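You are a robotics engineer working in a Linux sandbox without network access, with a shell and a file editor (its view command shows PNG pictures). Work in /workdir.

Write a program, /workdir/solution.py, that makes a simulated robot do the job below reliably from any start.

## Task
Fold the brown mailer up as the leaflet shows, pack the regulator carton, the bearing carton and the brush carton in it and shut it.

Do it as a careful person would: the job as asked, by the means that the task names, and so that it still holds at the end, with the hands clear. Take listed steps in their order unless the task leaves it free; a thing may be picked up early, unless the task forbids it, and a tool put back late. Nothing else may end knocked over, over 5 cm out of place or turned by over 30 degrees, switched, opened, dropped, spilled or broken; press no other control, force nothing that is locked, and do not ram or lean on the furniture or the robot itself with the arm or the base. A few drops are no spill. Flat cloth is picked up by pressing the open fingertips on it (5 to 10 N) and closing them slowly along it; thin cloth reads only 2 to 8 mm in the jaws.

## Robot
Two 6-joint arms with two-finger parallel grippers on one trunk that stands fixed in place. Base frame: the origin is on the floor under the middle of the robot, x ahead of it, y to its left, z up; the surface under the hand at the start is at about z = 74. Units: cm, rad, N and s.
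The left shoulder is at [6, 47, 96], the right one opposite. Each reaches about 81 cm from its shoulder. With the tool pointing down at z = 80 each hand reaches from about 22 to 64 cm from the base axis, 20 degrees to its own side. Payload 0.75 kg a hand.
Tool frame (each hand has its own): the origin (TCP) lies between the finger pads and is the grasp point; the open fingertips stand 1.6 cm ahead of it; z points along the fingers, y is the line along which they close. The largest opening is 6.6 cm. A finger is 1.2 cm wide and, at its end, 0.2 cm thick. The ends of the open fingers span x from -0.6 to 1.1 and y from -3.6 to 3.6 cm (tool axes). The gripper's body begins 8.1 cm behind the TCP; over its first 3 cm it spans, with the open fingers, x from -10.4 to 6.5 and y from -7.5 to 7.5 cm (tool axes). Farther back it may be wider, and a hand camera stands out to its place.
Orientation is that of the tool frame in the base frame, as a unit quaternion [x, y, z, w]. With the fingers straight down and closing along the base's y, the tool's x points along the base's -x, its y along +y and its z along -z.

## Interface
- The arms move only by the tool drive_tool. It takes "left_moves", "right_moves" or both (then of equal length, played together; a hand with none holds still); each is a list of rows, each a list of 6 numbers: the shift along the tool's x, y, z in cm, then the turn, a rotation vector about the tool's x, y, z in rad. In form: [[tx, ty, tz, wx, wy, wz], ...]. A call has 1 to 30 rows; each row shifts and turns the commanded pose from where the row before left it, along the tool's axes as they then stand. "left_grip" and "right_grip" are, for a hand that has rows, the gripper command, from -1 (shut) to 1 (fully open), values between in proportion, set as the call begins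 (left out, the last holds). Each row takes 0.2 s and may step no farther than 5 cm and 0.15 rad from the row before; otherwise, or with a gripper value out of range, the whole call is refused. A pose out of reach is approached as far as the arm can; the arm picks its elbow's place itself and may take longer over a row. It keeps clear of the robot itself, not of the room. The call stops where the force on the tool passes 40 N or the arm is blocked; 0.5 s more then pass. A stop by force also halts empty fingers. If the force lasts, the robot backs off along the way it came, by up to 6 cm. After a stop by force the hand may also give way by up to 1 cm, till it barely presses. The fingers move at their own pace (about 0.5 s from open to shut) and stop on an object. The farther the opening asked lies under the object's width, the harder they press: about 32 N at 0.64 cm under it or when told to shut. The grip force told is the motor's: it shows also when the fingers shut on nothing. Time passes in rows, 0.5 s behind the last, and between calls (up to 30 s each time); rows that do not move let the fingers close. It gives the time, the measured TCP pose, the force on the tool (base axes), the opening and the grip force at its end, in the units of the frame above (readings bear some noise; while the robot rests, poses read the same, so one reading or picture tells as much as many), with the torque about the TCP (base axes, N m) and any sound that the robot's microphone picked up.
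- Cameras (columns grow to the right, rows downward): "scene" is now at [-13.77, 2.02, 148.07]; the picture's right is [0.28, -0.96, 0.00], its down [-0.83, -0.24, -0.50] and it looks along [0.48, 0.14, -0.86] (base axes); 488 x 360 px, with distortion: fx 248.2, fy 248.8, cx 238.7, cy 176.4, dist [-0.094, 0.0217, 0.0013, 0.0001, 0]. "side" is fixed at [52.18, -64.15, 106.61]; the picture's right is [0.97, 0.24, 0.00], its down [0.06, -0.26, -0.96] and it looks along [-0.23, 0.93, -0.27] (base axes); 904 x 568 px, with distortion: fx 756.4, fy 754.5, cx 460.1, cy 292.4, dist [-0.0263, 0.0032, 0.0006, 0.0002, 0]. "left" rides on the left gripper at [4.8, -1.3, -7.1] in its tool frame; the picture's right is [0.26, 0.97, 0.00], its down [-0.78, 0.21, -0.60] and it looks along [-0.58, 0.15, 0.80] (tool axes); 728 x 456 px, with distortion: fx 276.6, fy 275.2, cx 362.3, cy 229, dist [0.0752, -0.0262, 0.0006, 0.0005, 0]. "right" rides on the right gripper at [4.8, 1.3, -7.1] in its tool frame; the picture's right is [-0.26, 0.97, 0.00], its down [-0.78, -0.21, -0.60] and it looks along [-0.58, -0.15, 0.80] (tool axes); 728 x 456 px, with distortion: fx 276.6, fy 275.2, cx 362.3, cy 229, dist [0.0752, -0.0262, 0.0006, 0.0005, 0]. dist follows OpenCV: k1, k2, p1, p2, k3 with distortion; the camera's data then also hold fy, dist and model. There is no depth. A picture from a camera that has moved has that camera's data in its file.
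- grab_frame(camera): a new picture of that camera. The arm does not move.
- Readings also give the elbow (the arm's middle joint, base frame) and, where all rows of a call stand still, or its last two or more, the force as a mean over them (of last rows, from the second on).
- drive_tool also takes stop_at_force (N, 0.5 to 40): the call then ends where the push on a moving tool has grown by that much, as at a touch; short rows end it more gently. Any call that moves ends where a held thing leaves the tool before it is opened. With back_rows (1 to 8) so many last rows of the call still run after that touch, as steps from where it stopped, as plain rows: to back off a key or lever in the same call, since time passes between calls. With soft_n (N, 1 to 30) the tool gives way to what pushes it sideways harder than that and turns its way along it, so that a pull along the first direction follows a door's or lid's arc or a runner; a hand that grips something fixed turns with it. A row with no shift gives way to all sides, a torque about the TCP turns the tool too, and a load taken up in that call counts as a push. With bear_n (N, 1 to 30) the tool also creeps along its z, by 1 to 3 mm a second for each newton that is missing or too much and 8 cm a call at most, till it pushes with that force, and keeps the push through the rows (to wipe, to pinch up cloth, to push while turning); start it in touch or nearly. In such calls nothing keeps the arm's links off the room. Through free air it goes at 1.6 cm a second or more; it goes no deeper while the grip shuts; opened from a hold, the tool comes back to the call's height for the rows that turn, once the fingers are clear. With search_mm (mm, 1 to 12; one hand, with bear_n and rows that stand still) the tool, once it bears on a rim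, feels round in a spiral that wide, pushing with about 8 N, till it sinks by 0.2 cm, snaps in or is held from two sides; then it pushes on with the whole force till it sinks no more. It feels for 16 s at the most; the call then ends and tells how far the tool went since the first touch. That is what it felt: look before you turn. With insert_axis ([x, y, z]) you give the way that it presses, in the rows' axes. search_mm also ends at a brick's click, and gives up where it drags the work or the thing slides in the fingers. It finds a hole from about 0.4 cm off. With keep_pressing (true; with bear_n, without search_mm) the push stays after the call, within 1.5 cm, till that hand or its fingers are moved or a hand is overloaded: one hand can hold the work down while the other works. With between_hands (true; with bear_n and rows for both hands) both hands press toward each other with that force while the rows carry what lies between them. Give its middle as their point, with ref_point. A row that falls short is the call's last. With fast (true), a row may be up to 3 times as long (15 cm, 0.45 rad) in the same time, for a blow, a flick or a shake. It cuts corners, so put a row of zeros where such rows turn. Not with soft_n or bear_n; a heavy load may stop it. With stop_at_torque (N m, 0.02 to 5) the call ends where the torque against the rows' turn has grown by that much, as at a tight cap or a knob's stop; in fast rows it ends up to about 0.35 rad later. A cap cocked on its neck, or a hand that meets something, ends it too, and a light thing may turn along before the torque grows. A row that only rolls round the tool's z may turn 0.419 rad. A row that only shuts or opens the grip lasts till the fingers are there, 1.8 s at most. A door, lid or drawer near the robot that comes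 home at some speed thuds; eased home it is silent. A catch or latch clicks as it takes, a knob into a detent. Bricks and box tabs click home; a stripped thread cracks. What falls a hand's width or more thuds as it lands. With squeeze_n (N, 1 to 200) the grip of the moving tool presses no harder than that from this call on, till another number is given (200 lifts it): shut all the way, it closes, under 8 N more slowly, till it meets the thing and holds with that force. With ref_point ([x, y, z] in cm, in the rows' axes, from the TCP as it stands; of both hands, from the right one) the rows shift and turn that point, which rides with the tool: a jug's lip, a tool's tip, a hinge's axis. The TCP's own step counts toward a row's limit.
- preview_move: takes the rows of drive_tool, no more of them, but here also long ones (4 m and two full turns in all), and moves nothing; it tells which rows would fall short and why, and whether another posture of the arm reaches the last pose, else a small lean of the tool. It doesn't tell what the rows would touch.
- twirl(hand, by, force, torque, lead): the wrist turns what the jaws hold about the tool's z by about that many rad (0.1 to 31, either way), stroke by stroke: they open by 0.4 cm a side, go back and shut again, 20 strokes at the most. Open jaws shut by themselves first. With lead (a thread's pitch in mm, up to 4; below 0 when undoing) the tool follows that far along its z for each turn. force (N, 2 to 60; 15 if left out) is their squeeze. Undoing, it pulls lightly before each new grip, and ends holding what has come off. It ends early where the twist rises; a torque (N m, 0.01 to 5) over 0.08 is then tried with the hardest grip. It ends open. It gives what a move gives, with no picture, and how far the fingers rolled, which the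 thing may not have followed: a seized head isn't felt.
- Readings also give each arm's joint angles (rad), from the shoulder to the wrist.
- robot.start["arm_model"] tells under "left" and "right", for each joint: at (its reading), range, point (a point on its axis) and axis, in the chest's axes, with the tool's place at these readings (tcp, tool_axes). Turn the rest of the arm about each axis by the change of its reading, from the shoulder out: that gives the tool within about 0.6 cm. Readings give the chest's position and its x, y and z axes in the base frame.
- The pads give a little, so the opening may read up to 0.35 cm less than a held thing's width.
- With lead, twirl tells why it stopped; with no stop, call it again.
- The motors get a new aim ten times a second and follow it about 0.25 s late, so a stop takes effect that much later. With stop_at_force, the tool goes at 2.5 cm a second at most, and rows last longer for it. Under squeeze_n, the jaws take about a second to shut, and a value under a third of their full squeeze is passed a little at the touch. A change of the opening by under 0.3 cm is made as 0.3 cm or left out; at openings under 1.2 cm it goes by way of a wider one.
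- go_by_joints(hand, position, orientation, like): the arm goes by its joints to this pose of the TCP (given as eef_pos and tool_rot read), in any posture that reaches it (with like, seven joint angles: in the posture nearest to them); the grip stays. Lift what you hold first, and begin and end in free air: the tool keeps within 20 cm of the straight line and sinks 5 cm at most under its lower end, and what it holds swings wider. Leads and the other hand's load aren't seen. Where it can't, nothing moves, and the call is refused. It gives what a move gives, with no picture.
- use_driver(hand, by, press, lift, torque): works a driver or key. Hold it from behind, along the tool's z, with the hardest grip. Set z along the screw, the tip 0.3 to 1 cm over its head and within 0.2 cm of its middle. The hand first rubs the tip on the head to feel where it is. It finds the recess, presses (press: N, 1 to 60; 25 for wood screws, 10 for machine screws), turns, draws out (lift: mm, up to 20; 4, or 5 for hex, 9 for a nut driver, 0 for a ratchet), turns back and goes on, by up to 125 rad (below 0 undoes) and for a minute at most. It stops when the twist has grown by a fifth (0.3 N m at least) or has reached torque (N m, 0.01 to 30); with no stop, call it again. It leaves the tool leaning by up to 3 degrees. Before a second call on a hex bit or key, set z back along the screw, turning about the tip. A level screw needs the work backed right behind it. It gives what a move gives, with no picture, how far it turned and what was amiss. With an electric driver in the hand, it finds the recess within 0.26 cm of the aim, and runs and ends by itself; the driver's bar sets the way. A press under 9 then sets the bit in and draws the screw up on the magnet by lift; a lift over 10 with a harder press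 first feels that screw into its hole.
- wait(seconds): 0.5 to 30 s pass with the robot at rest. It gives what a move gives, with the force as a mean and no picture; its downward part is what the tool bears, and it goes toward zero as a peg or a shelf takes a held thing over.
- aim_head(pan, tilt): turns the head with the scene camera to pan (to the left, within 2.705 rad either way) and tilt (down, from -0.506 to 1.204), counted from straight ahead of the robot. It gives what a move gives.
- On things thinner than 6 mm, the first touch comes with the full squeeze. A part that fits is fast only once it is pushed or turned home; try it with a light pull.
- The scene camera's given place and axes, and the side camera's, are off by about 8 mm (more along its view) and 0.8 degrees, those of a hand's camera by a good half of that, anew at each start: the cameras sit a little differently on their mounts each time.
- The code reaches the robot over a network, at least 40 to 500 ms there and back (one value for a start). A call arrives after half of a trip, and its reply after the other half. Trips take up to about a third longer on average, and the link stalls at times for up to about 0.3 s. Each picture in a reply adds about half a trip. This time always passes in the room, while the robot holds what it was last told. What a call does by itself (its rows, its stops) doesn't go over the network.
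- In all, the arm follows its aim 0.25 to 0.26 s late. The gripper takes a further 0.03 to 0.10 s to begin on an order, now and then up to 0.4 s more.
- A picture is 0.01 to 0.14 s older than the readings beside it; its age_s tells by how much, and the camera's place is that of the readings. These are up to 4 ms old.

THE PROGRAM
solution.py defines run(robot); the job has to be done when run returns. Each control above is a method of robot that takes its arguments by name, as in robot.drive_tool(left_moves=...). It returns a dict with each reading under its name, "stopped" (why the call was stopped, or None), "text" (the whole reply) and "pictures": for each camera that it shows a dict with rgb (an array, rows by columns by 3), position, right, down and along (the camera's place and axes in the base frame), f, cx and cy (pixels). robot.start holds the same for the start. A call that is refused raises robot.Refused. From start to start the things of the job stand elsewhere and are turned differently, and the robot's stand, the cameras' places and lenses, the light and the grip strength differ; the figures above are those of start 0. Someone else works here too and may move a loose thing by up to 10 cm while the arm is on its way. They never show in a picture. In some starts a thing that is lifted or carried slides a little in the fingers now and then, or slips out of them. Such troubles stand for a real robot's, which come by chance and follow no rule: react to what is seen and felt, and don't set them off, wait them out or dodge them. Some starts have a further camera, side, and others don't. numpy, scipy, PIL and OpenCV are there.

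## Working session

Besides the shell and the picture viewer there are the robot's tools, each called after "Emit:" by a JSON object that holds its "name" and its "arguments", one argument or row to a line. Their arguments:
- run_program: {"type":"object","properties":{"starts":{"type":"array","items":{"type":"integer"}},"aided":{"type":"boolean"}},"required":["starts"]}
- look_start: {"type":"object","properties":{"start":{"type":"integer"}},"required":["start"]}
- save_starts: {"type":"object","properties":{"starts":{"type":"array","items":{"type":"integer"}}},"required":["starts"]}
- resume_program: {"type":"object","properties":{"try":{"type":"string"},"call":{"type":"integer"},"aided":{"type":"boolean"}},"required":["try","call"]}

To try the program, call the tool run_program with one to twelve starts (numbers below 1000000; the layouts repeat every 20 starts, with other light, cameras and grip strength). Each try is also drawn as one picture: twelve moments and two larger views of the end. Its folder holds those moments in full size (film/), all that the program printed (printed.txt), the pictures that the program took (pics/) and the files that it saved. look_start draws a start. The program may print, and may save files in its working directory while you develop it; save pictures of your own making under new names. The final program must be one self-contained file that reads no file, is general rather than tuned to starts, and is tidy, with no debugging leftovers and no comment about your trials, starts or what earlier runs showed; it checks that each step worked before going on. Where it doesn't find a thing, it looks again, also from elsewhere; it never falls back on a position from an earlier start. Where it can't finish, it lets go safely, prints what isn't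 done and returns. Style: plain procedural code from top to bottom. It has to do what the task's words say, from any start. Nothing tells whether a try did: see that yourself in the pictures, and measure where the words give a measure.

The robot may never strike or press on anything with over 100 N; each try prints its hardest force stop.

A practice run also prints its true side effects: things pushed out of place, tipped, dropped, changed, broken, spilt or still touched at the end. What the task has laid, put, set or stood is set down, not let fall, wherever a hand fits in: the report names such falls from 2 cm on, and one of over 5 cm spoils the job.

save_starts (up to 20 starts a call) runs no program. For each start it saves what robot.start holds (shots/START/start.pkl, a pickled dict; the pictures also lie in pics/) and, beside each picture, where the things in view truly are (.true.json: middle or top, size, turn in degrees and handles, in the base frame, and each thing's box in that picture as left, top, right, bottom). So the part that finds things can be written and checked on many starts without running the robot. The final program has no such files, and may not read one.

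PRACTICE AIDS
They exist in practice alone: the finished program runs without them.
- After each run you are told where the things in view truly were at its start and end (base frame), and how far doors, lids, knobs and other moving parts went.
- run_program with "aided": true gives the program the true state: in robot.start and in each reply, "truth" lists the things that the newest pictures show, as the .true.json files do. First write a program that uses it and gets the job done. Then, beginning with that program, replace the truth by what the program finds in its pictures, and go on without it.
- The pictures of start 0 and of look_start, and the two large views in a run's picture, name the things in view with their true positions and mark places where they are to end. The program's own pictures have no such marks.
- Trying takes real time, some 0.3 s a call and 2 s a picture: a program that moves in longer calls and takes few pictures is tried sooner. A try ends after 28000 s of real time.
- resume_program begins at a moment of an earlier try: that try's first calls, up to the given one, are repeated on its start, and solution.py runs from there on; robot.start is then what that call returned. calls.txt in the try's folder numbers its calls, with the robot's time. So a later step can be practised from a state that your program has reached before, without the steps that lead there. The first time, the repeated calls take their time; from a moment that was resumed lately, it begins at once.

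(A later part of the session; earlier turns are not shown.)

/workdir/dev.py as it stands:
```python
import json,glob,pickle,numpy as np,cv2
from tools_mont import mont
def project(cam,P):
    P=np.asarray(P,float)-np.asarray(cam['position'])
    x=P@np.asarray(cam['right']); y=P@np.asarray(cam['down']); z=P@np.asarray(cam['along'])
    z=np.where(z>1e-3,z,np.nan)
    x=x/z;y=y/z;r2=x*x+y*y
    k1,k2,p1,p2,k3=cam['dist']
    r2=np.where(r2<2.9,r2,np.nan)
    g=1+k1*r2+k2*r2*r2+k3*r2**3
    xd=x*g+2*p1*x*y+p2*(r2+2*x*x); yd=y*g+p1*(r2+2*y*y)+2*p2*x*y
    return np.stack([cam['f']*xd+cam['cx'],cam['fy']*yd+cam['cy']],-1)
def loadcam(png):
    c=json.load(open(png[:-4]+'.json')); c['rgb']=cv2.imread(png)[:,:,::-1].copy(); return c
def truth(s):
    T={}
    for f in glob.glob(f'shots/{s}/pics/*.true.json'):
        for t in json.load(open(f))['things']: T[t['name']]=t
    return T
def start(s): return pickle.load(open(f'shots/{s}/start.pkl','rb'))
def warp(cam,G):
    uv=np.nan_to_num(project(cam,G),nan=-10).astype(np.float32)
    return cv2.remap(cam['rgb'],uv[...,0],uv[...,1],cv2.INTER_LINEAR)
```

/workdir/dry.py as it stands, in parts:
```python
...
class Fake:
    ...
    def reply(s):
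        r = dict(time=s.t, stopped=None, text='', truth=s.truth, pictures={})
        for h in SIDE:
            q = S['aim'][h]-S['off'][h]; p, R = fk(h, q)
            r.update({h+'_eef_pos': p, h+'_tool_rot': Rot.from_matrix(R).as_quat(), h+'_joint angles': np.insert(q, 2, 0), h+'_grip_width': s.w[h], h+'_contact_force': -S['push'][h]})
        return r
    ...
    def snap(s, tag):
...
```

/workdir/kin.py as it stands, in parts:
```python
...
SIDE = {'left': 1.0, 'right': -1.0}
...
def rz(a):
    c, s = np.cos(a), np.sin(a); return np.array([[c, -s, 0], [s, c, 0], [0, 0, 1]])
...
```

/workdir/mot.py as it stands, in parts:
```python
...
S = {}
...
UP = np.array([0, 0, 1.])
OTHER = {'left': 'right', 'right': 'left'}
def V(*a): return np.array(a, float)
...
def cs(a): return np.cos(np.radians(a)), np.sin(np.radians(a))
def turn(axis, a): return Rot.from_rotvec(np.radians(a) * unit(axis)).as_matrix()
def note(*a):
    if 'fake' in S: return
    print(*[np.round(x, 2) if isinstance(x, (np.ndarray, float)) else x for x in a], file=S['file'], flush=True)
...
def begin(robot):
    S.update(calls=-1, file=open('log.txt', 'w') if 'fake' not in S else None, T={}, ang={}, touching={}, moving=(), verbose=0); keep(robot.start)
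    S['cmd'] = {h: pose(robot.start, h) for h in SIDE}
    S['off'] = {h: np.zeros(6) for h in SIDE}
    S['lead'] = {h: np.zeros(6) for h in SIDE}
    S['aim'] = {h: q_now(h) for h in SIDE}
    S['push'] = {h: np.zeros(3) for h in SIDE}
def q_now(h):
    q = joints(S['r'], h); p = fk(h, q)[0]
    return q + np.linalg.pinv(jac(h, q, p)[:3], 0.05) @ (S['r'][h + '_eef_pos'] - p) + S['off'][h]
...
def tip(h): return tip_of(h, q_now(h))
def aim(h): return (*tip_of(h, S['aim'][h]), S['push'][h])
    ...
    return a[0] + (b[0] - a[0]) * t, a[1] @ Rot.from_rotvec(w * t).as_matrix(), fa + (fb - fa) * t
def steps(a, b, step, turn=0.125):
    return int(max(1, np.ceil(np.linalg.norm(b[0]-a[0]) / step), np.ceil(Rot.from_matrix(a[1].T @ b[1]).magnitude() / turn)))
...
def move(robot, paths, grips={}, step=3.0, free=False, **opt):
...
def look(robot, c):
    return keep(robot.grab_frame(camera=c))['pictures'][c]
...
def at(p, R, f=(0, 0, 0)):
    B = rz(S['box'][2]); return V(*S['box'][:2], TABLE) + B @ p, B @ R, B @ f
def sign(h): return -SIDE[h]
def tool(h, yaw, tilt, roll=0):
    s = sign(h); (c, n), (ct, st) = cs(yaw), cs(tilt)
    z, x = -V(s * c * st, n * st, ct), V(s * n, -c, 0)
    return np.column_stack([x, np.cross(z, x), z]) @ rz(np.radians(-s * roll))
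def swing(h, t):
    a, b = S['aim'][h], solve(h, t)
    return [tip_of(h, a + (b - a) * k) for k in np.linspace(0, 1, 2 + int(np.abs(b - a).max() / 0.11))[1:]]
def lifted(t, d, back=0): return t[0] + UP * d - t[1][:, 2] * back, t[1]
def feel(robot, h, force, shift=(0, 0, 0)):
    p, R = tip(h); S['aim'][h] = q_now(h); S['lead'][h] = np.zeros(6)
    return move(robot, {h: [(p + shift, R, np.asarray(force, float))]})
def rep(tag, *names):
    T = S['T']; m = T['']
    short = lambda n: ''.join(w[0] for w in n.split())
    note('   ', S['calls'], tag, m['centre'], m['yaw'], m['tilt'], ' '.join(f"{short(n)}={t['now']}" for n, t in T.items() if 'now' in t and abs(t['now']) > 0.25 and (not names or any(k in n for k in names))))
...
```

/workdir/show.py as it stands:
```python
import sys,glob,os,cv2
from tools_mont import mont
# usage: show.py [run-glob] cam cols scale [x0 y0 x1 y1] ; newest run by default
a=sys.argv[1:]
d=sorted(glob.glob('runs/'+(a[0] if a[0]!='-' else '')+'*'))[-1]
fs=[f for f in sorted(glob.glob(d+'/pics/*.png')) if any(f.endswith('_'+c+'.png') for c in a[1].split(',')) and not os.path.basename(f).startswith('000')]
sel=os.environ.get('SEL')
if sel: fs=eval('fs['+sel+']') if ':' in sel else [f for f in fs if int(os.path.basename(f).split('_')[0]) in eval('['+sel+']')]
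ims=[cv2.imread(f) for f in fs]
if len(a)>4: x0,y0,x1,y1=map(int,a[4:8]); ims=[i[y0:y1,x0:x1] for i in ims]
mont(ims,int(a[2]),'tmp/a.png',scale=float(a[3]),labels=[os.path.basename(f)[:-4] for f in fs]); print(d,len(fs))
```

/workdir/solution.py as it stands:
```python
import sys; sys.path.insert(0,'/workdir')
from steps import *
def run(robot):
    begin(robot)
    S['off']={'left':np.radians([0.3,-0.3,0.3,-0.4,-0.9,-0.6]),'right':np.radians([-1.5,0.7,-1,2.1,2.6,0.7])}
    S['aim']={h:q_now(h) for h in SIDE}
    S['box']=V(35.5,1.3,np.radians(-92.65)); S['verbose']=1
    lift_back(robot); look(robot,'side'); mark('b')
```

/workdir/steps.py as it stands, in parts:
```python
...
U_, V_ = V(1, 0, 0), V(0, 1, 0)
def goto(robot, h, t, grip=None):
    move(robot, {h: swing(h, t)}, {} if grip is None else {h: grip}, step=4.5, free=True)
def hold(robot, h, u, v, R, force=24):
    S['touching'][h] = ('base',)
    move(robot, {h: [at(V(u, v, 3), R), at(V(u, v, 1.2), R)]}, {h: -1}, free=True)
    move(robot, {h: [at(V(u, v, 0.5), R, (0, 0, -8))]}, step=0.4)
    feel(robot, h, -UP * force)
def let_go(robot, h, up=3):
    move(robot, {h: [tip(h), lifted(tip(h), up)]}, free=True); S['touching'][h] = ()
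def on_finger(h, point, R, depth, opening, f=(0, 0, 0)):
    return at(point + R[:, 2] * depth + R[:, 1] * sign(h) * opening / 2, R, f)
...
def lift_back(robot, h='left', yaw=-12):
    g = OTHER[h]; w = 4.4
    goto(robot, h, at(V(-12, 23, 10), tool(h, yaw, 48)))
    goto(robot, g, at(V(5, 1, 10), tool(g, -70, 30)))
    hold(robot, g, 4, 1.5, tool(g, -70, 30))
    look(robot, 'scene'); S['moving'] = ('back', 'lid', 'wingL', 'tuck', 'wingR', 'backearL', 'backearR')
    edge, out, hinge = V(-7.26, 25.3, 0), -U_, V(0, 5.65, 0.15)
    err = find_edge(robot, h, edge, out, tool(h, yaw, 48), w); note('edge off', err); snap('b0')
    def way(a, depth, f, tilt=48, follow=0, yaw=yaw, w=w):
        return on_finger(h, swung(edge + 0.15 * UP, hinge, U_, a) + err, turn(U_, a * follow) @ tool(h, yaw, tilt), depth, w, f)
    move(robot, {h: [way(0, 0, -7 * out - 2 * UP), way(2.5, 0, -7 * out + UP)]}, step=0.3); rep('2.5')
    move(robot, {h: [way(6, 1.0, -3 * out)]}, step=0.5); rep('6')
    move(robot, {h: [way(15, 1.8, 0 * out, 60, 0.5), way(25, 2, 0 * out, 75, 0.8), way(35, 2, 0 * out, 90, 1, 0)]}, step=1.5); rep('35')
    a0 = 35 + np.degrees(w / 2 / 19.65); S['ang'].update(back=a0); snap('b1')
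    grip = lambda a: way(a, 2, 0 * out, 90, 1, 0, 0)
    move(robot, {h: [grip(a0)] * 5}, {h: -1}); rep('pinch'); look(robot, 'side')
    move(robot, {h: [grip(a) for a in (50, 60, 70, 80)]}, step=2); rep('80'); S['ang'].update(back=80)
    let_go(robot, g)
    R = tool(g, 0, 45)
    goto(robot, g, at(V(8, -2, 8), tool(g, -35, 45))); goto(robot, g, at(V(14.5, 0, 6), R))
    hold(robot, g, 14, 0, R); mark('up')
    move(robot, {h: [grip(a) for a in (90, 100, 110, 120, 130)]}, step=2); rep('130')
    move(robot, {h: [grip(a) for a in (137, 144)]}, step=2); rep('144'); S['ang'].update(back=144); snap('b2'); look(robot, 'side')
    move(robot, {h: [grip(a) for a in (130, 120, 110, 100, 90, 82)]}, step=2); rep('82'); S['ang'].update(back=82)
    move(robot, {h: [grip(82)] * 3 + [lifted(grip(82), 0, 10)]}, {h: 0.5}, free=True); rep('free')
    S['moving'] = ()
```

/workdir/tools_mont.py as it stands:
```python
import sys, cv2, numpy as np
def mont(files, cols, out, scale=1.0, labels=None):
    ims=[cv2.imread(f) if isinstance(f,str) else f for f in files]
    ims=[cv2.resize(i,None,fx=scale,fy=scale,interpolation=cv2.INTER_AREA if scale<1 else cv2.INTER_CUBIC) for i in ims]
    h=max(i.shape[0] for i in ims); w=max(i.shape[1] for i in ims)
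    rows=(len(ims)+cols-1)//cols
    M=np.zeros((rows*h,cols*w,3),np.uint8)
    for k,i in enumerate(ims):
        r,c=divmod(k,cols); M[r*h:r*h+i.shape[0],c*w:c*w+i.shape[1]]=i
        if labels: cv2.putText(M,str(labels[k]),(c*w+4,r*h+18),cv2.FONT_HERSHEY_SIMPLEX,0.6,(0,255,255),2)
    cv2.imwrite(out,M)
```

```bash
cd /workdir && python - <<'E'
s=open('steps.py').read()
a=s.index("    move(robot, {h: [grip(a) for a in (90, 100, 110, 120, 130)]}")
s=s[:a]+'''    fork = lambda a, w=4.4: way(a, 2, 0 * out, 90, min(1, 102 / a), 0, w)
    move(robot, {h: [grip(80)] * 2 + [fork(a) for a in (90, 100, 110, 120, 130)]}, {h: 4.4 / 3.3 - 1}, step=2); rep('130')
    move(robot, {h: [fork(a) for a in (136, 142)]}, step=2); rep('142'); S['ang'].update(back=144); snap('b2'); look(robot, 'side')
    move(robot, {h: [fork(a) for a in (130, 120, 110, 100, 90)] + [grip(82)]}, step=2); rep('82'); S['ang'].update(back=82)
    move(robot, {h: [lifted(grip(82), 0, 10)]}, free=True); rep('free')
    S['moving'] = ()
'''
s=s.replace("R = tool(g, 0, 45)","R = tool(g, 10, 38)").replace("hold(robot, g, 14, 0, R)","hold(robot, g, 15, 0, R)")
open('steps.py','w').write(s)
E
python dry.py 10 b0 b1 b2
```

```text
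   call 8 None {'l:table': 0.6}
   call 9 None {'l:table': 0.6}
   call 10 None {'l:table': 0.6}
   call 11 None {'l:table': 0.6}
   call 20 None {'r:q5': 0.9}
   call 21 None {'r:q5': 1.0}
time 66 calls 26Traceback (most recent call last):
  File "/workdir/dry.py", line 87, in <module>
    try: solution.run(r)
         ~~~~~~~~~~~~^^^
  File "/workdir/solution.py", line 8, in run
    lift_back(robot); look(robot,'side'); mark('b')
    ~~~~~~~~~^^^^^^^
  File "/workdir/steps.py", line 49, in lift_back
    move(robot, {h: [grip(80)] * 2 + [fork(a) for a in (90, 100, 110, 120, 130)]}, {h: 4.4 / 3.3 - 1}, step=2); rep('130')
    ~~~~^^^^^^^^^^^^^^^^^^^^^^^^^^^^^^^^^^^^^^^^^^^^^^^^^^^^^^^^^^^^^^^^^^^^^^^^^^^^^^^^^^^^^^^^^^^^^^^^^^^^^^
  File "/workdir/mot.py", line 66, in move
    q2 = solve(h, t, q); lead = np.clip(lead + 4 * (q2 - q), -SLACK, SLACK); q = q2
  File "/workdir/mot.py", line 53, in solve
    if q is None or (q - S['off'][h] < Q_LOW).any() or (q - S['off'][h] > Q_HIGH).any(): raise ValueError(f'{h} cannot reach {t[0].round(1)} {t[1][:,2].round(2)} {q}')
                                                                                         ^^^^^^^^^^^^^^^^^^^^^^^^^^^^^^^^^^^^^^^^^^^^^^^^^^^^^^^^^^^^^^^^^^^^^^^^^^^^^^
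ValueError: left cannot reach [29.5  7.4 90.7] [-0.05 -1.    0.  ] [ 0.63482655  0.52697475  2.27159606  2.13198579  1.38296886 -3.06228826]
```

View /workdir/tmp/d.png

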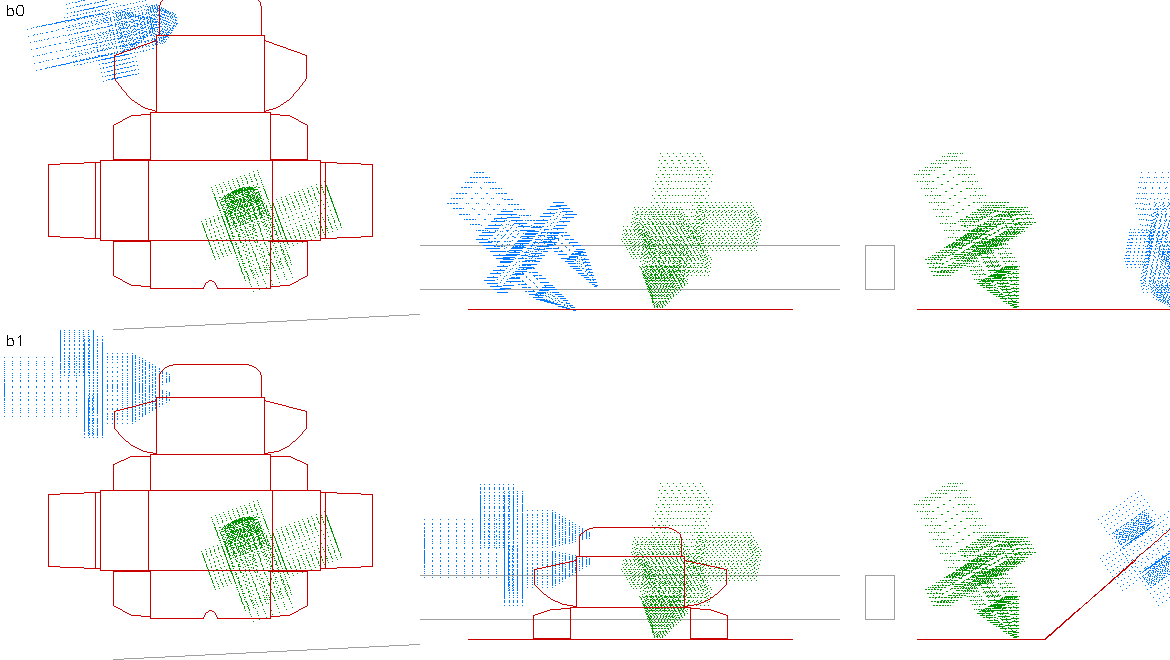

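```bash
cd /workdir && python - <<'E'
s=open('steps.py').read()
a=s.index("    let_go(robot, g)\n")
s=s[:a]+'''    move(robot, {h: [grip(a) for a in (90, 97)]}, step=2); rep('97')
    move(robot, {h: [grip(a) for a in (90, 80, 70, 60, 50)]}, step=2); rep('50')
    move(robot, {h: [grip(50)] * 3 + [lifted(grip(50), 0, 5)]}, {h: 0.5}, free=True); rep('free'); S['ang'].update(back=44); S['moving'] = ()
def overfold_back(robot, top=143):
    h, g = 'left', 'right'
    let_go(robot, g)
    R = tool(g, 10, 38)
    goto(robot, g, at(V(8, -2, 8), tool(g, -35, 45))); goto(robot, g, at(V(14.5, 0, 6), R))
    hold(robot, g, 15, 0, R)
    def rod(a, u, tilt=90):
        c, s = cs(a); return at(V(u, 5.65 + 19 * c + 1.3 * s, 0.15 + 19 * s - 1.3 * c), turn(U_, min(a, 70)) @ tool(h, 0, tilt))
    move(robot, {h: [rod(40, -15.5), rod(25, -15.5, 70), rod(25, -5.2, 70)]}, {h: -1}, free=True); snap('d0')
    S['moving'] = ('back', 'lid', 'wingL', 'tuck', 'wingR', 'backearL', 'backearR')
    move(robot, {h: [rod(a, -5.2) for a in range(40, 131, 10)]}, step=2); rep('130')
    move(robot, {h: [rod(a, -5.2) for a in (136, top)]}, step=1.5); rep('top'); S['ang'].update(back=top); snap('d1'); look(robot, 'side')
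    move(robot, {h: [rod(a, -5.2) for a in range(130, 69, -10)] + [rod(70, -17)]}, free=True); rep('free')
    S['ang'].update(back=82); S['moving'] = ()
'''
open('steps.py','w').write(s)
E
sed -i "s/    lift_back(robot); look(robot,'side'); mark('b')/    lift_back(robot); mark('b')\n    overfold_back(robot); look(robot,'side'); mark('d')/" solution.py
python dry.py 10 d0 d1
```

```text
   call 8 None {'l:table': 0.6}
   call 9 None {'l:table': 0.6}
   call 10 None {'l:table': 0.6}
   call 11 None {'l:table': 0.6}
   call 23 after b {'r:q5': 0.9}
   call 24 after b {'r:q5': 1.0}
   call 30 after b {'l:table': 0.1, 'lb:wingL': -0.1}
   call 31 after b {'l:table': 0.3}
time 86 calls 35
```

```bash
cd /workdir && sed -i 's/rod(40, -15.5), rod(25, -15.5, 70), rod(25, -5.2, 70)/rod(40, -13), rod(32, -13), rod(32, -5.7)/; s/rod(a, -5.2)/rod(a, -5.7)/g' steps.py && python dry.py 10 d0 d1
```

```text
   call 8 None {'l:table': 0.6}
   call 9 None {'l:table': 0.6}
   call 10 None {'l:table': 0.6}
   call 11 None {'l:table': 0.6}
   call 23 after b {'r:q5': 0.9}
   call 24 after b {'r:q5': 1.0}
time 72 calls 29Traceback (most recent call last):
  File "/workdir/dry.py", line 87, in <module>
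    try: solution.run(r)
         ~~~~~~~~~~~~^^^
  File "/workdir/solution.py", line 9, in run
    overfold_back(robot); look(robot,'side'); mark('d')
    ~~~~~~~~~~~~~^^^^^^^
  File "/workdir/steps.py", line 55, in overfold_back
    move(robot, {h: [rod(40, -13), rod(32, -13), rod(32, -5.7)]}, {h: -1}, free=True); snap('d0')
    ~~~~^^^^^^^^^^^^^^^^^^^^^^^^^^^^^^^^^^^^^^^^^^^^^^^^^^^^^^^^^^^^^^^^^^^^^^^^^^^^^
  File "/workdir/mot.py", line 66, in move
    q2 = solve(h, t, q); lead = np.clip(lead + 4 * (q2 - q), -SLACK, SLACK); q = q2
  File "/workdir/mot.py", line 53, in solve
    if q is None or (q - S['off'][h] < Q_LOW).any() or (q - S['off'][h] > Q_HIGH).any(): raise ValueError(f'{h} cannot reach {t[0].round(1)} {t[1][:,2].round(2)} {q}')
                                                                                         ^^^^^^^^^^^^^^^^^^^^^^^^^^^^^^^^^^^^^^^^^^^^^^^^^^^^^^^^^^^^^^^^^^^^^^^^^^^^^^
ValueError: left cannot reach [58.5 13.2 83.1] [-0.05 -1.   -0.  ] [ 0.22418694  1.23311925  0.94668304  1.67331226  1.42510447 -1.17499895]
```

Emit:
{"name": "run_program", "arguments": {
  "starts": [10],
  "aided": true
}}

```text
start 10: the program crashed; ended at 15 s after 9 calls; force stops 0; side effects: mailer is still touched; picture: runs/014_start10/film.png
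truly, at the start (base frame, cm): brown mailer middle [35.5, 1.3, 74.1], turned -93.0 degrees; regulator carton middle [36.8, -30.8, 75.0], turned 1.0 degrees; brown mailer inside top [35.9, 1.3, 74.3], turned -93.0 degrees; bearing carton middle [62.8, -21.8, 74.8], turned 87.0 degrees; brush carton middle [48.1, -28.0, 74.8], turned 67.0 degrees; brown mailer front wall middle [26.4, 1.7, 74.1], turned to -0.0 degrees (shut 90.0, open 0.0); brown mailer back wall middle [44.6, 0.9, 74.1], turned to -0.0 degrees (shut 90.0, open 0.0); brown mailer right outer wall middle [34.9, -10.9, 74.1], turned to -0.0 degrees (shut 90.0, open 0.0); brown mailer left outer wall middle [36.0, 13.6, 74.1], turned to -0.0 degrees (shut 90.0, open 0.0); large heat sink middle [39.2, -43.3, 75.4], turned -84.0 degrees; brown mailer right front ear middle [26.0, -9.3, 74.1], turned to -0.0 degrees (shut 90.0, open 0.0); brown mailer right back ear middle [43.9, -10.1, 74.1], turned to 0.0 degrees (shut 90.0, open 0.0); brown mailer left front ear middle [27.0, 12.7, 74.1], turned to -0.0 degrees (shut 90.0, open 0.0); lead frame middle [49.9, -44.6, 74.4], turned -98.0 degrees; brown mailer left back ear middle [44.9, 11.9, 74.1], turned to 0.0 degrees (shut 90.0, open 0.0); brown mailer right wall top middle [34.8, -14.7, 74.1], turned to 0.0 degrees (shut 90.0, open 0.0)
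truly, at the end (base frame, cm): brown mailer middle [35.5, 1.3, 74.1], turned -93.0 degrees; regulator carton middle [36.8, -30.8, 75.0], turned 1.0 degrees; brown mailer inside top [35.9, 1.3, 74.3], turned -93.0 degrees; bearing carton middle [62.8, -21.8, 74.8], turned 87.0 degrees; brush carton middle [48.1, -28.0, 74.8], turned 67.0 degrees; brown mailer left lid wing middle [53.9, 10.8, 74.2], turned to -0.0 degrees (shut 90.0, open 0.0); brown mailer right outer wall middle [34.9, -10.9, 74.1], turned to 0.0 degrees (shut 90.0, open 0.0); brown mailer tuck flap middle [62.1, 0.2, 74.2], turned to -0.0 degrees (shut 90.0, open 0.0); brown mailer back wall middle [44.6, 0.9, 74.1], turned to 0.0 degrees (shut 90.0, open 0.0); brown mailer right back ear middle [43.9, -10.1, 74.1], turned to 0.0 degrees (shut 90.0, open 0.0); brown mailer lid middle [53.5, 0.5, 74.2], turned to -0.0 degrees (shut 90.0, open 0.0); brown mailer front wall middle [26.4, 1.7, 74.1], turned to 0.0 degrees (shut 90.0, open 0.0); brown mailer right front ear middle [26.0, -9.3, 74.1], turned to 0.0 degrees (shut 90.0, open 0.0); brown mailer right wall top middle [34.8, -14.7, 74.2], turned to -0.0 degrees (shut 90.0, open 0.0); brown mailer right inner wall middle [34.6, -18.4, 74.2], turned to -0.0 degrees (shut 90.0, open 0.0); brown mailer left outer wall middle [36.0, 13.6, 74.1], turned to 0.0 degrees (shut 90.0, open 0.0)
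truly, parts that move: brown mailer front wall turns from 90 (shut) to 0 (open) degrees: -0 at the start, -0 to -0 on the way, 0 at the end; brown mailer back wall turns from 90 (shut) to 0 (open) degrees: -0 at the start, -0 to -0 on the way, 0 at the end; brown mailer right outer wall turns from 90 (shut) to 0 (open) degrees: -0 at the start, -0 to -0 on the way, 0 at the end; brown mailer left outer wall turns from 90 (shut) to 0 (open) degrees: -0 at the start, -0 to -0 on the way, 0 at the end; brown mailer right front ear turns from 90 (shut) to 0 (open) degrees: -0 at the start, -0 to -0 on the way, 0 at the end; brown mailer right back ear turns from 90 (shut) to 0 (open) degrees: 0 at the start, 0 to 0 on the way, 0 at the end; brown mailer left front ear turns from 90 (shut) to 0 (open) degrees: -0 at the start, -0 to -0 on the way, -0 at the end; brown mailer left back ear turns from 90 (shut) to 0 (open) degrees: 0 at the start, 0 to 0 on the way, 0 at the end
Traceback (most recent call last):
  File "solution.py", line 8, in run
    lift_back(robot); mark('b')
    ~~~~~~~~~^^^^^^^
  File "/workdir/steps.py", line 34, in lift_back
    err = find_edge(robot, h, edge, out, tool(h, yaw, 48), w); note('edge off', err); snap('b0')
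  File "/workdir/steps.py", line 24, in find_edge
    feel(robot, h, B @ (-5 * out - 4 * UP), B @ (-0.3 * out))
    ~~~~^^^^^^^^^^^^^^^^^^^^^^^^^^^^^^^^^^^^^^^^^^^^^^^^^^^^^
  File "/workdir/mot.py", line 108, in feel
    return move(robot, {h: [(p + shift, R, np.asarray(force, float))]})
  File "/workdir/mot.py", line 66, in move
    q2 = solve(h, t, q); lead = np.clip(lead + 4 * (q2 - q), -SLACK, SLACK); q = q2
  File "/workdir/mot.py", line 53, in solve
    if q is None or (q - S['off'][h] < Q_LOW).any() or (q - S['off'][h] > Q_HIGH).any(): raise ValueError(f'{h} cannot reach {t[0].round(1)} {t[1][:,2].round(2)} {q}')
                                                                                         ^^^^^^^^^^^^^^^^^^^^^^^^^^^^^^^^^^^^^^^^^^^^^^^^^^^^^^^^^^^^^^^^^^^^^^^^^^^^^^
ValueError: left cannot reach [61.3  6.2 76. ] [ 0.12 -0.73 -0.67] [0.4416765  1.2172412  0.70608751 0.9038379  0.89460053 0.13378885]
```

```bash
cd /workdir && cat runs/014*/log.txt | cut -c1-200; python - <<'E'
from dev import *
r=start(10)
for j in r['arm_model']['left']['joints'] if 'joints' in r['arm_model']['left'] else [r['arm_model']['left']]: print(j)
E
```

```text
1 l aim [-12.  23.  10.] err [-0.11  0.06 -0.56] F [-0.  1.  1.] w 6.6
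2 r aim [ 5.  1. 10.] err [ 0.35  0.01 -0.4 ] F [-2.  0.  1.] w 6.6
3 r aim [4.  1.5 1.2] err [-0.15  0.09  0.06] F [ 2. -1.  2.] w 0.0
4 r aim [4.  1.5 0.5] err [ 0.03  0.08 -0.44] F [ 2. -2.  7.] w 0.0
5 r aim [4.03 1.58 0.06] err [-0.02 -0.04 -0.09] F [-2.  1. 19.] w 0.0
7 l aim [-6.72 25.61  2.63] err [ 0.31 -0.05 -0.23] F [-2. -7.  2.] w 4.39
8 l aim [-6.72 25.61  1.73] err [ 0.33 -0.03  0.25] F [-4. -9.  7.] w 4.37
9 l aim [-6.39 25.57  1.98] err [-0.01 -0.   -0.01] F [-0. -0.  4.] w 4.3
{'at': [1.00496, 0.7737, 0.0, 0.6257, 0.00052, 1.76208, 0.99903], 'range': [[-3.05433, 3.05433], [-1.81514, 1.22173], [0.0, 0.0], [0.03491, 3.10669], [-3.05433, 3.05433], [-1.8326, 2.19911], [-3.05433, 3.05433]], 'point': [[6.0, 47.0, -4.8], [6.0, 47.0, 0.0], [6.0, 47.0, 0.0], [19.52, 25.71, 17.3], [30.09, 9.07, 20.71], [35.37, 0.75, 22.42], [35.25, 0.93, 11.95]], 'axis': [[0.0, 0.0, -1.0], [0.8442, 0.5361, 0.0], [0.0, 0.0, 0.0], [0.8442, 0.5361, 0.0], [-0.5282, 0.8318, -0.1706], [0.8442, 0.536, -0.0005], [0.011, -0.0165, 0.9998]], 'slides': [False, False, False, False, False, False, False], 'tcp': [35.15, 1.08, 2.45], 'tool_axes': [[-0.9999, 0.0051, 0.0103], [0.0053, 0.9999, 0.0164], [-0.0102, 0.0165, -0.9998]]}
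```

```bash
cd /workdir && sed -i "s/yaw=-12/yaw=-28/; s/turn(U_, min(a, 70)) @ tool(h, 0, tilt))/turn(V(0, 0, 1), max(0, 60 - a) * 0.5) @ turn(U_, min(a, 70)) @ tool(h, 0, tilt))/" steps.py && python dry.py 10 d0 d1
```

```text
   call 8 None {'l:table': 0.6}
   call 9 None {'l:table': 0.6}
   call 10 None {'l:table': 0.6}
   call 11 None {'l:table': 0.6}
   call 13 None {'l:table': 1.0}
   call 23 after b {'r:q5': 0.9}
   call 24 after b {'r:q5': 1.0}
   !!! ROW TOO LONG left [1.4025, 3.00464, -1.16972, -0.07695, -0.07009, -0.11511]
   call 30 after b {'l:table': -1.1, 'lf:wingL': 0.6, 'lb:wingL': -0.1}
   call 31 after b {'l:table': 0.1}
time 86 calls 35
```

```bash
cd /workdir && python - <<'E'
s=open('steps.py').read()
s=s.replace("at(V(5, 1, 10)","at(V(5, -2, 10)").replace("hold(robot, g, 4, 1.5,","hold(robot, g, 4, -2.5,")
s=s.replace("for a in (90, 97)]}, step=2); rep('97')","for a in (90, 100)]}, step=2); rep('100')")
s=s.replace("[rod(40, -13), rod(32, -13), rod(32, -5.7)]}, {h: -1}, free=True)","[rod(45, -13), rod(35, -13, 80), rod(35, -6, 80)]}, {h: -1}, free=True)").replace("S['ang'].update(back=44)","S['ang'].update(back=46)")
s=s.replace("for a in range(40, 131, 10)","for a in range(50, 131, 10)")
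open('steps.py','w').write(s)
s=open('mot.py').read()
s=s.replace("turn=0.125","turn=0.115")
open('mot.py','w').write(s)
E
python dry.py 10 d0 d1
```

```text
time 9 calls 2Traceback (most recent call last):
  File "/workdir/dry.py", line 87, in <module>
    try: solution.run(r)
         ~~~~~~~~~~~~^^^
  File "/workdir/solution.py", line 8, in run
    lift_back(robot); mark('b')
    ~~~~~~~~~^^^^^^^
  File "/workdir/steps.py", line 31, in lift_back
    hold(robot, g, 4, -2.5, tool(g, -70, 30))
    ~~~~^^^^^^^^^^^^^^^^^^^^^^^^^^^^^^^^^^^^^
  File "/workdir/steps.py", line 8, in hold
    move(robot, {h: [at(V(u, v, 3), R), at(V(u, v, 1.2), R)]}, {h: -1}, free=True)
    ~~~~^^^^^^^^^^^^^^^^^^^^^^^^^^^^^^^^^^^^^^^^^^^^^^^^^^^^^^^^^^^^^^^^^^^^^^^^^^
  File "/workdir/mot.py", line 66, in move
    q2 = solve(h, t, q); lead = np.clip(lead + 4 * (q2 - q), -SLACK, SLACK); q = q2
  File "/workdir/mot.py", line 53, in solve
    if q is None or (q - S['off'][h] < Q_LOW).any() or (q - S['off'][h] > Q_HIGH).any(): raise ValueError(f'{h} cannot reach {t[0].round(1)} {t[1][:,2].round(2)} {q}')
                                                                                         ^^^^^^^^^^^^^^^^^^^^^^^^^^^^^^^^^^^^^^^^^^^^^^^^^^^^^^^^^^^^^^^^^^^^^^^^^^^^^^
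ValueError: right cannot reach [32.8 -2.6 75.2] [ 0.48  0.15 -0.87] [ 1.18941225  0.68276946  1.69225379 -0.80427719  0.56794019  3.10524271]
```

```bash
cd /workdir && sed -i 's/tool(g, -70, 30)/tool(g, -70, 30, 160)/g' steps.py && sed -i 's/goto(robot, g, at(V(8, -2, 8), tool(g, -35, 45))); goto/goto(robot, g, at(V(12, -2, 9), tool(g, 20, 20, 40))); goto/' steps.py && python dry.py 10 d0 d1
```

```text
   call 8 None {'l:table': 0.6}
   call 9 None {'l:table': 0.6}
   call 10 None {'l:table': 0.6}
   call 11 None {'l:table': 0.6}
   call 13 None {'l:table': 1.0}
   call 26 after b {'lf:wingL': -0.1, 'lb:wingL': -0.1}
time 55 calls 31
```

```bash
cd /workdir && sed -i 's/rod(45, -13), rod(35, -13, 80)/rod(48, -15), rod(35, -15, 80)/; s/5.65 + 19 \* c + 1.3 \* s, 0.15 + 19 \* s/5.65 + 20.3 * c + 1.3 * s, 0.15 + 20.3 * s/' steps.py && python dry.py 10 d0 d1
```

```text
   call 8 None {'l:table': 0.6}
   call 9 None {'l:table': 0.6}
   call 10 None {'l:table': 0.6}
   call 11 None {'l:table': 0.6}
   call 13 None {'l:table': 1.0}
   call 26 after b {'lf:wingL': 0.4, 'lb:wingL': -0.1}
time 56 calls 31
```

View /workdir/tmp/d.png

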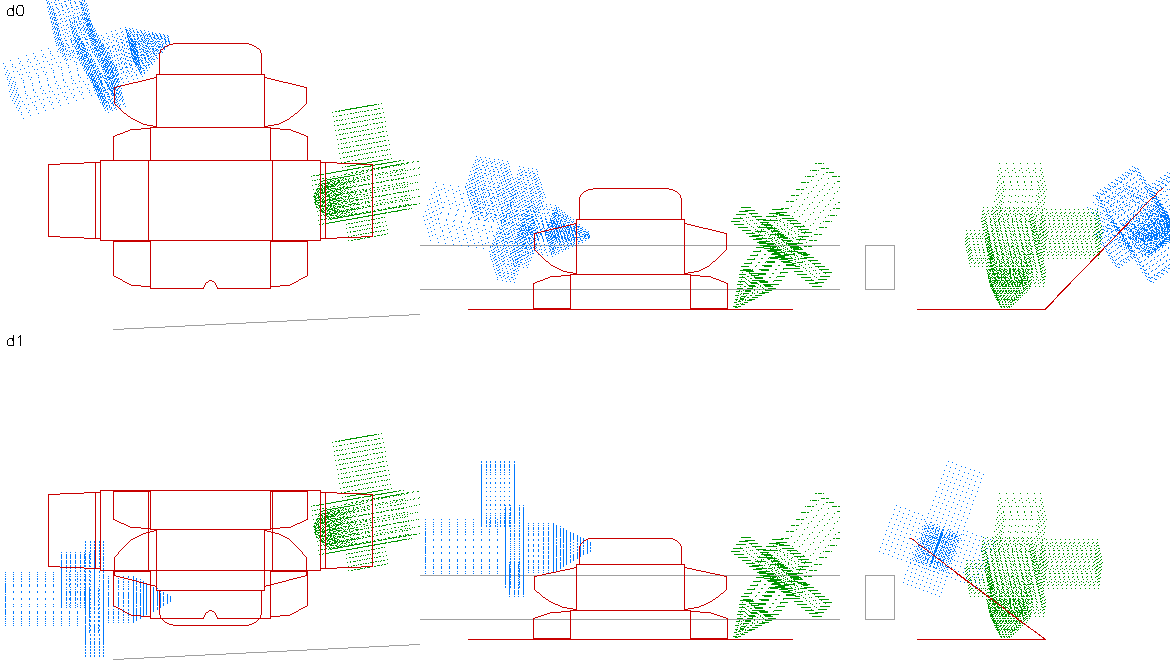

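Emit:
{"name": "run_program", "arguments": {
  "starts": [10],
  "aided": true
}}

```text
start 10: the program ran to its end; ended at 55 s after 33 calls; force stops 0; side effects: mailer right side is still touched; picture: runs/015_start10/film.png
truly, at the start (base frame, cm): brown mailer middle [35.5, 1.3, 74.1], turned -93.0 degrees; regulator carton middle [36.8, -30.8, 75.0], turned 1.0 degrees; brown mailer inside top [35.9, 1.3, 74.3], turned -93.0 degrees; bearing carton middle [62.8, -21.8, 74.8], turned 87.0 degrees; brush carton middle [48.1, -28.0, 74.8], turned 67.0 degrees; brown mailer front wall middle [26.4, 1.7, 74.1], turned to -0.0 degrees (shut 90.0, open 0.0); brown mailer back wall middle [44.6, 0.9, 74.1], turned to -0.0 degrees (shut 90.0, open 0.0); brown mailer right outer wall middle [34.9, -10.9, 74.1], turned to -0.0 degrees (shut 90.0, open 0.0); brown mailer left outer wall middle [36.0, 13.6, 74.1], turned to -0.0 degrees (shut 90.0, open 0.0); large heat sink middle [39.2, -43.3, 75.4], turned -84.0 degrees; brown mailer right front ear middle [26.0, -9.3, 74.1], turned to -0.0 degrees (shut 90.0, open 0.0); brown mailer right back ear middle [43.9, -10.1, 74.1], turned to 0.0 degrees (shut 90.0, open 0.0); brown mailer left front ear middle [27.0, 12.7, 74.1], turned to -0.0 degrees (shut 90.0, open 0.0); lead frame middle [49.9, -44.6, 74.4], turned -98.0 degrees; brown mailer left back ear middle [44.9, 11.9, 74.1], turned to 0.0 degrees (shut 90.0, open 0.0); brown mailer right wall top middle [34.8, -14.7, 74.1], turned to 0.0 degrees (shut 90.0, open 0.0)
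truly, at the end (base frame, cm): brown mailer middle [35.5, 1.3, 74.1], turned -93.0 degrees; regulator carton middle [36.8, -30.8, 75.0], turned 1.0 degrees; brown mailer inside top [35.9, 1.2, 74.3], turned -93.0 degrees; bearing carton middle [62.8, -21.8, 74.8], turned 87.0 degrees; brush carton middle [48.1, -28.0, 74.8], turned 67.0 degrees; brown mailer right wall top middle [34.6, -14.8, 74.1], turned to 1.0 degrees (shut 90.0, open 0.0); brown mailer right inner wall middle [34.4, -18.5, 74.2], turned to -0.0 degrees (shut 90.0, open 0.0); brown mailer right outer wall middle [34.9, -11.0, 74.1], turned to -0.1 degrees (shut 90.0, open 0.0); brown mailer right back ear middle [43.9, -10.2, 74.2], turned to 0.0 degrees (shut 90.0, open 0.0); brown mailer right front ear middle [26.0, -9.2, 74.2], turned to 0.0 degrees (shut 90.0, open 0.0); brown mailer back wall middle [44.6, 0.8, 74.2], turned to 0.0 degrees (shut 90.0, open 0.0); brown mailer right lid wing middle [53.0, -10.0, 74.2], turned to 0.0 degrees (shut 90.0, open 0.0); brown mailer front wall middle [26.5, 1.8, 74.2], turned to 0.0 degrees (shut 90.0, open 0.0); brown mailer left back ear middle [45.1, 11.8, 74.2], turned to -0.0 degrees (shut 90.0, open 0.0); brown mailer left lid wing middle [54.1, 10.5, 74.2], turned to -0.0 degrees (shut 90.0, open 0.0); brown mailer left inner wall middle [36.6, 21.0, 74.2], turned to -0.0 degrees (shut 90.0, open 0.0)
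truly, parts that move: brown mailer front wall turns from 90 (shut) to 0 (open) degrees: -0 at the start, -0 to -0 on the way, 0 at the end; brown mailer back wall turns from 90 (shut) to 0 (open) degrees: -0 at the start, -0 to -0 on the way, 0 at the end; brown mailer right outer wall turns from 90 (shut) to 0 (open) degrees: -0 at the start, -0.1 to -0 on the way, -0.1 at the end; brown mailer left outer wall turns from 90 (shut) to 0 (open) degrees: -0 at the start, -0 to 0.3 on the way, 0.3 at the end; brown mailer right front ear turns from 90 (shut) to 0 (open) degrees: -0 at the start, -0 to -0 on the way, 0 at the end; brown mailer right back ear turns from 90 (shut) to 0 (open) degrees: 0 at the start, 0 to 0 on the way, 0 at the end; brown mailer left front ear turns from 90 (shut) to 0 (open) degrees: -0 at the start, -0 to -0 on the way, 0 at the end; brown mailer left back ear turns from 90 (shut) to 0 (open) degrees: 0 at the start, 0 to 0 on the way, -0 at the end
```

```bash
cd /workdir && cat runs/015*/log.txt | cut -c1-200 | tail -n +6; python show.py - side 3 0.6
```

```text
7 l aim [-6.86 25.99  2.63] err [0.17 0.2  0.18] F [-2. -5.  2.] w 4.39
8 l aim [-6.86 25.99  1.73] err [0.06 0.18 0.27] F [-1. -2.  3.] w 4.39
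9 l aim [-6.8  26.17  2.  ] err [-0.04 -0.05 -0.02] F [-1. -2.  4.] w 4.33
10 l aim [-6.54 26.12  1.98] err [ 0.16 -0.1  -0.02] F [-8. -6.  8.] w 4.39
11 l aim [-6.08 26.02  1.96] err [-0.1   0.02  0.04] F [-7. -5.  6.] w 4.41
12 l aim [-5.88 26.04  2.  ] err [-0.21  0.05 -0.02] F [-8. -6.  3.] w 4.41
edge off [-0.13  0.09  0.2 ]
13 l aim [-6.09 26.06  2.84] err [ 2.88 -2.47 -0.28] F [ 4.  3. -3.] w 4.39
    13 2.5 [35.5, 1.3, 74.1] -93.0 0 
14 l aim [-5.43 26.32  3.37] err [ 1.37 -1.07  0.39] F [-2. -6.  1.] w 4.39
    14 6 [35.5, 1.3, 74.1] -93.0 0 
15 l aim [-5.39 20.58 13.42] err [ 0.09 -0.07  0.41] F [-2. -6.  3.] w 4.39
    15 35 [35.5, 1.3, 74.1] -93.0 0 
16 l aim [-5.39 20.48 13.35] err [ 0.06 -0.09  0.34] F [2. 2. 0.] w 0.0
    16 pinch [35.5, 1.3, 74.1] -93.0 0 
18 l aim [-5.39  9.15 19.7 ] err [ 0.03 -0.   -0.27] F [ 2.  5. -4.] w 0.0
    18 80 [35.5, 1.3, 74.1] -93.0 0 low=0.3
19 l aim [-5.39  2.33 19.7 ] err [-0.04 -0.16  0.29] F [ 1.  3. -2.] w 0.0
    19 100 [35.5, 1.3, 74.1] -93.0 0 low=0.3
20 l aim [-5.39 18.37 15.4 ] err [0.1  0.05 0.54] F [-1. -5.  1.] w 0.0
    20 50 [35.5, 1.3, 74.1] -93.0 0 low=0.3
21 l aim [-10.39  18.37  15.4 ] err [-0.09  0.13 -0.29] F [ 2.  6. -3.] w 4.96
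    21 free [35.5, 1.3, 74.1] -93.0 0 low=0.3
MARK b 21 t 32.3
22 r aim [ 4.2  -2.39  3.11] err [ 0.17  0.09 -0.73] F [-4.  2. -2.] w 0.0
23 r aim [12. -2.  9.] err [ 0.18 -0.1   0.11] F [-3.  2. -3.] w 0.0
24 r aim [14.5  0.   6. ] err [-0.15 -0.14  0.15] F [-0.  0.  2.] w 0.0
25 r aim [15.   0.   1.2] err [-0.35  0.26  0.34] F [ 2. -2.  2.] w 0.0
26 r aim [15.   0.   0.5] err [ 0.01  0.2  -0.28] F [-0.  1.  2.] w 0.0
27 r aim [15.01  0.2   0.22] err [ 0.03  0.01 -0.08] F [-4.  2. 17.] w 0.0
28 l aim [-6.   23.02 10.73] err [ 0.23 -0.21  0.69] F [-1. -4.  2.] w 0.0
29 l aim [-5.7  -6.4  16.54] err [-0.16  0.17  0.28] F [-0.  0.  1.] w 0.0
    29 130 [35.5, 1.3, 74.1] -93.0 0 low=0.3 rwt=0.9
30 l aim [-5.7  -9.78 13.41] err [0.   0.23 0.32] F [0. 1. 2.] w 0.0
    30 top [35.5, 1.3, 74.1] -93.0 0 low=0.3 rwt=0.9
32 l aim [-17.    13.81  18.78] err [-0.11 -0.03  0.05] F [ 1.  4. -3.] w 0.0
    32 free [35.5, 1.3, 74.1] -93.0 0 low=0.3 rwt=1.0
MARK d 33 t 54.8
runs/015_start10 3
```

```bash
cd /workdir && cat > solution.py <<'E'
import sys; sys.path.insert(0,'/workdir')
from steps import *
def trial(robot,h,name,edge,hinge,axis,tilt,rise,F=8,yaw=0,w=3.3):
    out=V(sign(h),0,0); R=tool(h,yaw,tilt); B=rz(S['box'][2])
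    note('---',h,name,'tilt',tilt)
    spot=lambda z,f=(0,0,0): on_finger(h,edge+0.8*out+z*UP,R,0,w,f)
    S['verbose']=0
    move(robot,{h:[spot(4),spot(1.0)]},{h:w/3.3-1},free=True)
    move(robot,{h:[spot(0.1,-3*UP)]},step=0.45)
    feel(robot,h,-5*UP)
    ref=on_finger(h,edge,R,0,w)[0]; log=[(tip(h)[0]-ref)@B]
    for k in range(7):
        feel(robot,h,B@(-6*out-3*UP),B@(-0.25*out)); log.append((tip(h)[0]-ref)@B)
        if (log[-2]-log[-1])@out<0.05: break
    note('  gap',np.array([l@out for l in log]),'z',np.array([l[2] for l in log]),'F',S['r'][h+'_contact_force']@B)
    look(robot,h)
    err=log[-1]; r=np.linalg.norm(np.cross(edge-hinge,axis))
    def way(d,f): 
        M=turn(axis,np.degrees(d/r)); return on_finger(h,hinge+M@(edge-hinge)+err,R,0,w,M@f)
    move(robot,{h:[way(0,-F*out-2*UP)]})
    for d in (0.7,rise):
        move(robot,{h:[way(d,-F*out+2*UP)]},step=0.4); rep(f'up {d} off {((tip(h)[0]-aim(h)[0])@B).round(2)}',*name)
    look(robot,h)
    move(robot,{h:[way(rise,out*0),lifted(way(rise,out*0),0.5,2)]},free=True); rep('set',*name)
def run(robot):
    begin(robot)
    S['off']={'left':np.radians([0.3,-0.3,0.3,-0.4,-0.9,-0.6]),'right':np.radians([-1.5,0.7,-1,2.1,2.6,0.7])}
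    S['aim']={h:q_now(h) for h in SIDE}
    S['box']=V(35.5,1.3,np.radians(-92.65))
    for h in ('left','right'):
        g=OTHER[h]; s=sign(h); ax=V(0,-s,0)
        move(robot,{h:swing(h,at(V(s*22,0,10),tool(h,0,15)))},step=4.5,free=True)
        goto(robot,g,at(V(-s*7,0,8),tool(g,20,35)))
        hold(robot,g,-s*6,0,tool(g,20,35)); look(robot,'scene')
        t1,t2,t3={'left':(15,30,5),'right':(30,15,40)}[h]
        trial(robot,h,(h+' outer',h+' wall',h+' inner'),V(s*23.18,0,0),V(s*8.82,0,0),ax,t1,2.5)
        trial(robot,h,(h+' front',),V(s*13.8,-9,0),V(s*8.5,0,0),ax,t2,1.6)
        trial(robot,h,(h+' back',),V(s*13.8,9,0),V(s*8.5,0,0),ax,t3,1.6)
        if h=='left': trial(robot,h,('back wall','lid','tuck'),V(-7.26,25,0),V(0,5.65,0),U_,32,3.5,yaw=-25)
        let_go(robot,g,6); let_go(robot,h,6)
E
python dry.py 10
```

```text
time 60 calls 59Traceback (most recent call last):
  File "/workdir/dry.py", line 87, in <module>
    try: solution.run(r)
         ~~~~~~~~~~~~^^^
  File "/workdir/solution.py", line 39, in run
    if h=='left': trial(robot,h,('back wall','lid','tuck'),V(-7.26,25,0),V(0,5.65,0),U_,32,3.5,yaw=-25)
                  ~~~~~^^^^^^^^^^^^^^^^^^^^^^^^^^^^^^^^^^^^^^^^^^^^^^^^^^^^^^^^^^^^^^^^^^^^^^^^^^^^^^^^
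  File "/workdir/solution.py", line 13, in trial
    feel(robot,h,B@(-6*out-3*UP),B@(-0.25*out)); log.append((tip(h)[0]-ref)@B)
    ~~~~^^^^^^^^^^^^^^^^^^^^^^^^^^^^^^^^^^^^^^^
  File "/workdir/mot.py", line 108, in feel
    return move(robot, {h: [(p + shift, R, np.asarray(force, float))]})
  File "/workdir/mot.py", line 66, in move
    q2 = solve(h, t, q); lead = np.clip(lead + 4 * (q2 - q), -SLACK, SLACK); q = q2
  File "/workdir/mot.py", line 53, in solve
    if q is None or (q - S['off'][h] < Q_LOW).any() or (q - S['off'][h] > Q_HIGH).any(): raise ValueError(f'{h} cannot reach {t[0].round(1)} {t[1][:,2].round(2)} {q}')
                                                                                         ^^^^^^^^^^^^^^^^^^^^^^^^^^^^^^^^^^^^^^^^^^^^^^^^^^^^^^^^^^^^^^^^^^^^^^^^^^^^^^
ValueError: left cannot reach [61.3  6.2 75. ] [ 0.2  -0.49 -0.85] [0.53576507 1.22009802 0.60010584 0.41796044 0.90244223 0.73435828]
```

```bash
cd /workdir && sed -i 's/U_,32,3.5,yaw=-25)/U_,35,3.5,yaw=-40)/; s/for k in range(7):/for k in range(7 if "fake" not in S else 3):/' solution.py && python dry.py 10
```

```text
time 104 calls 100
```

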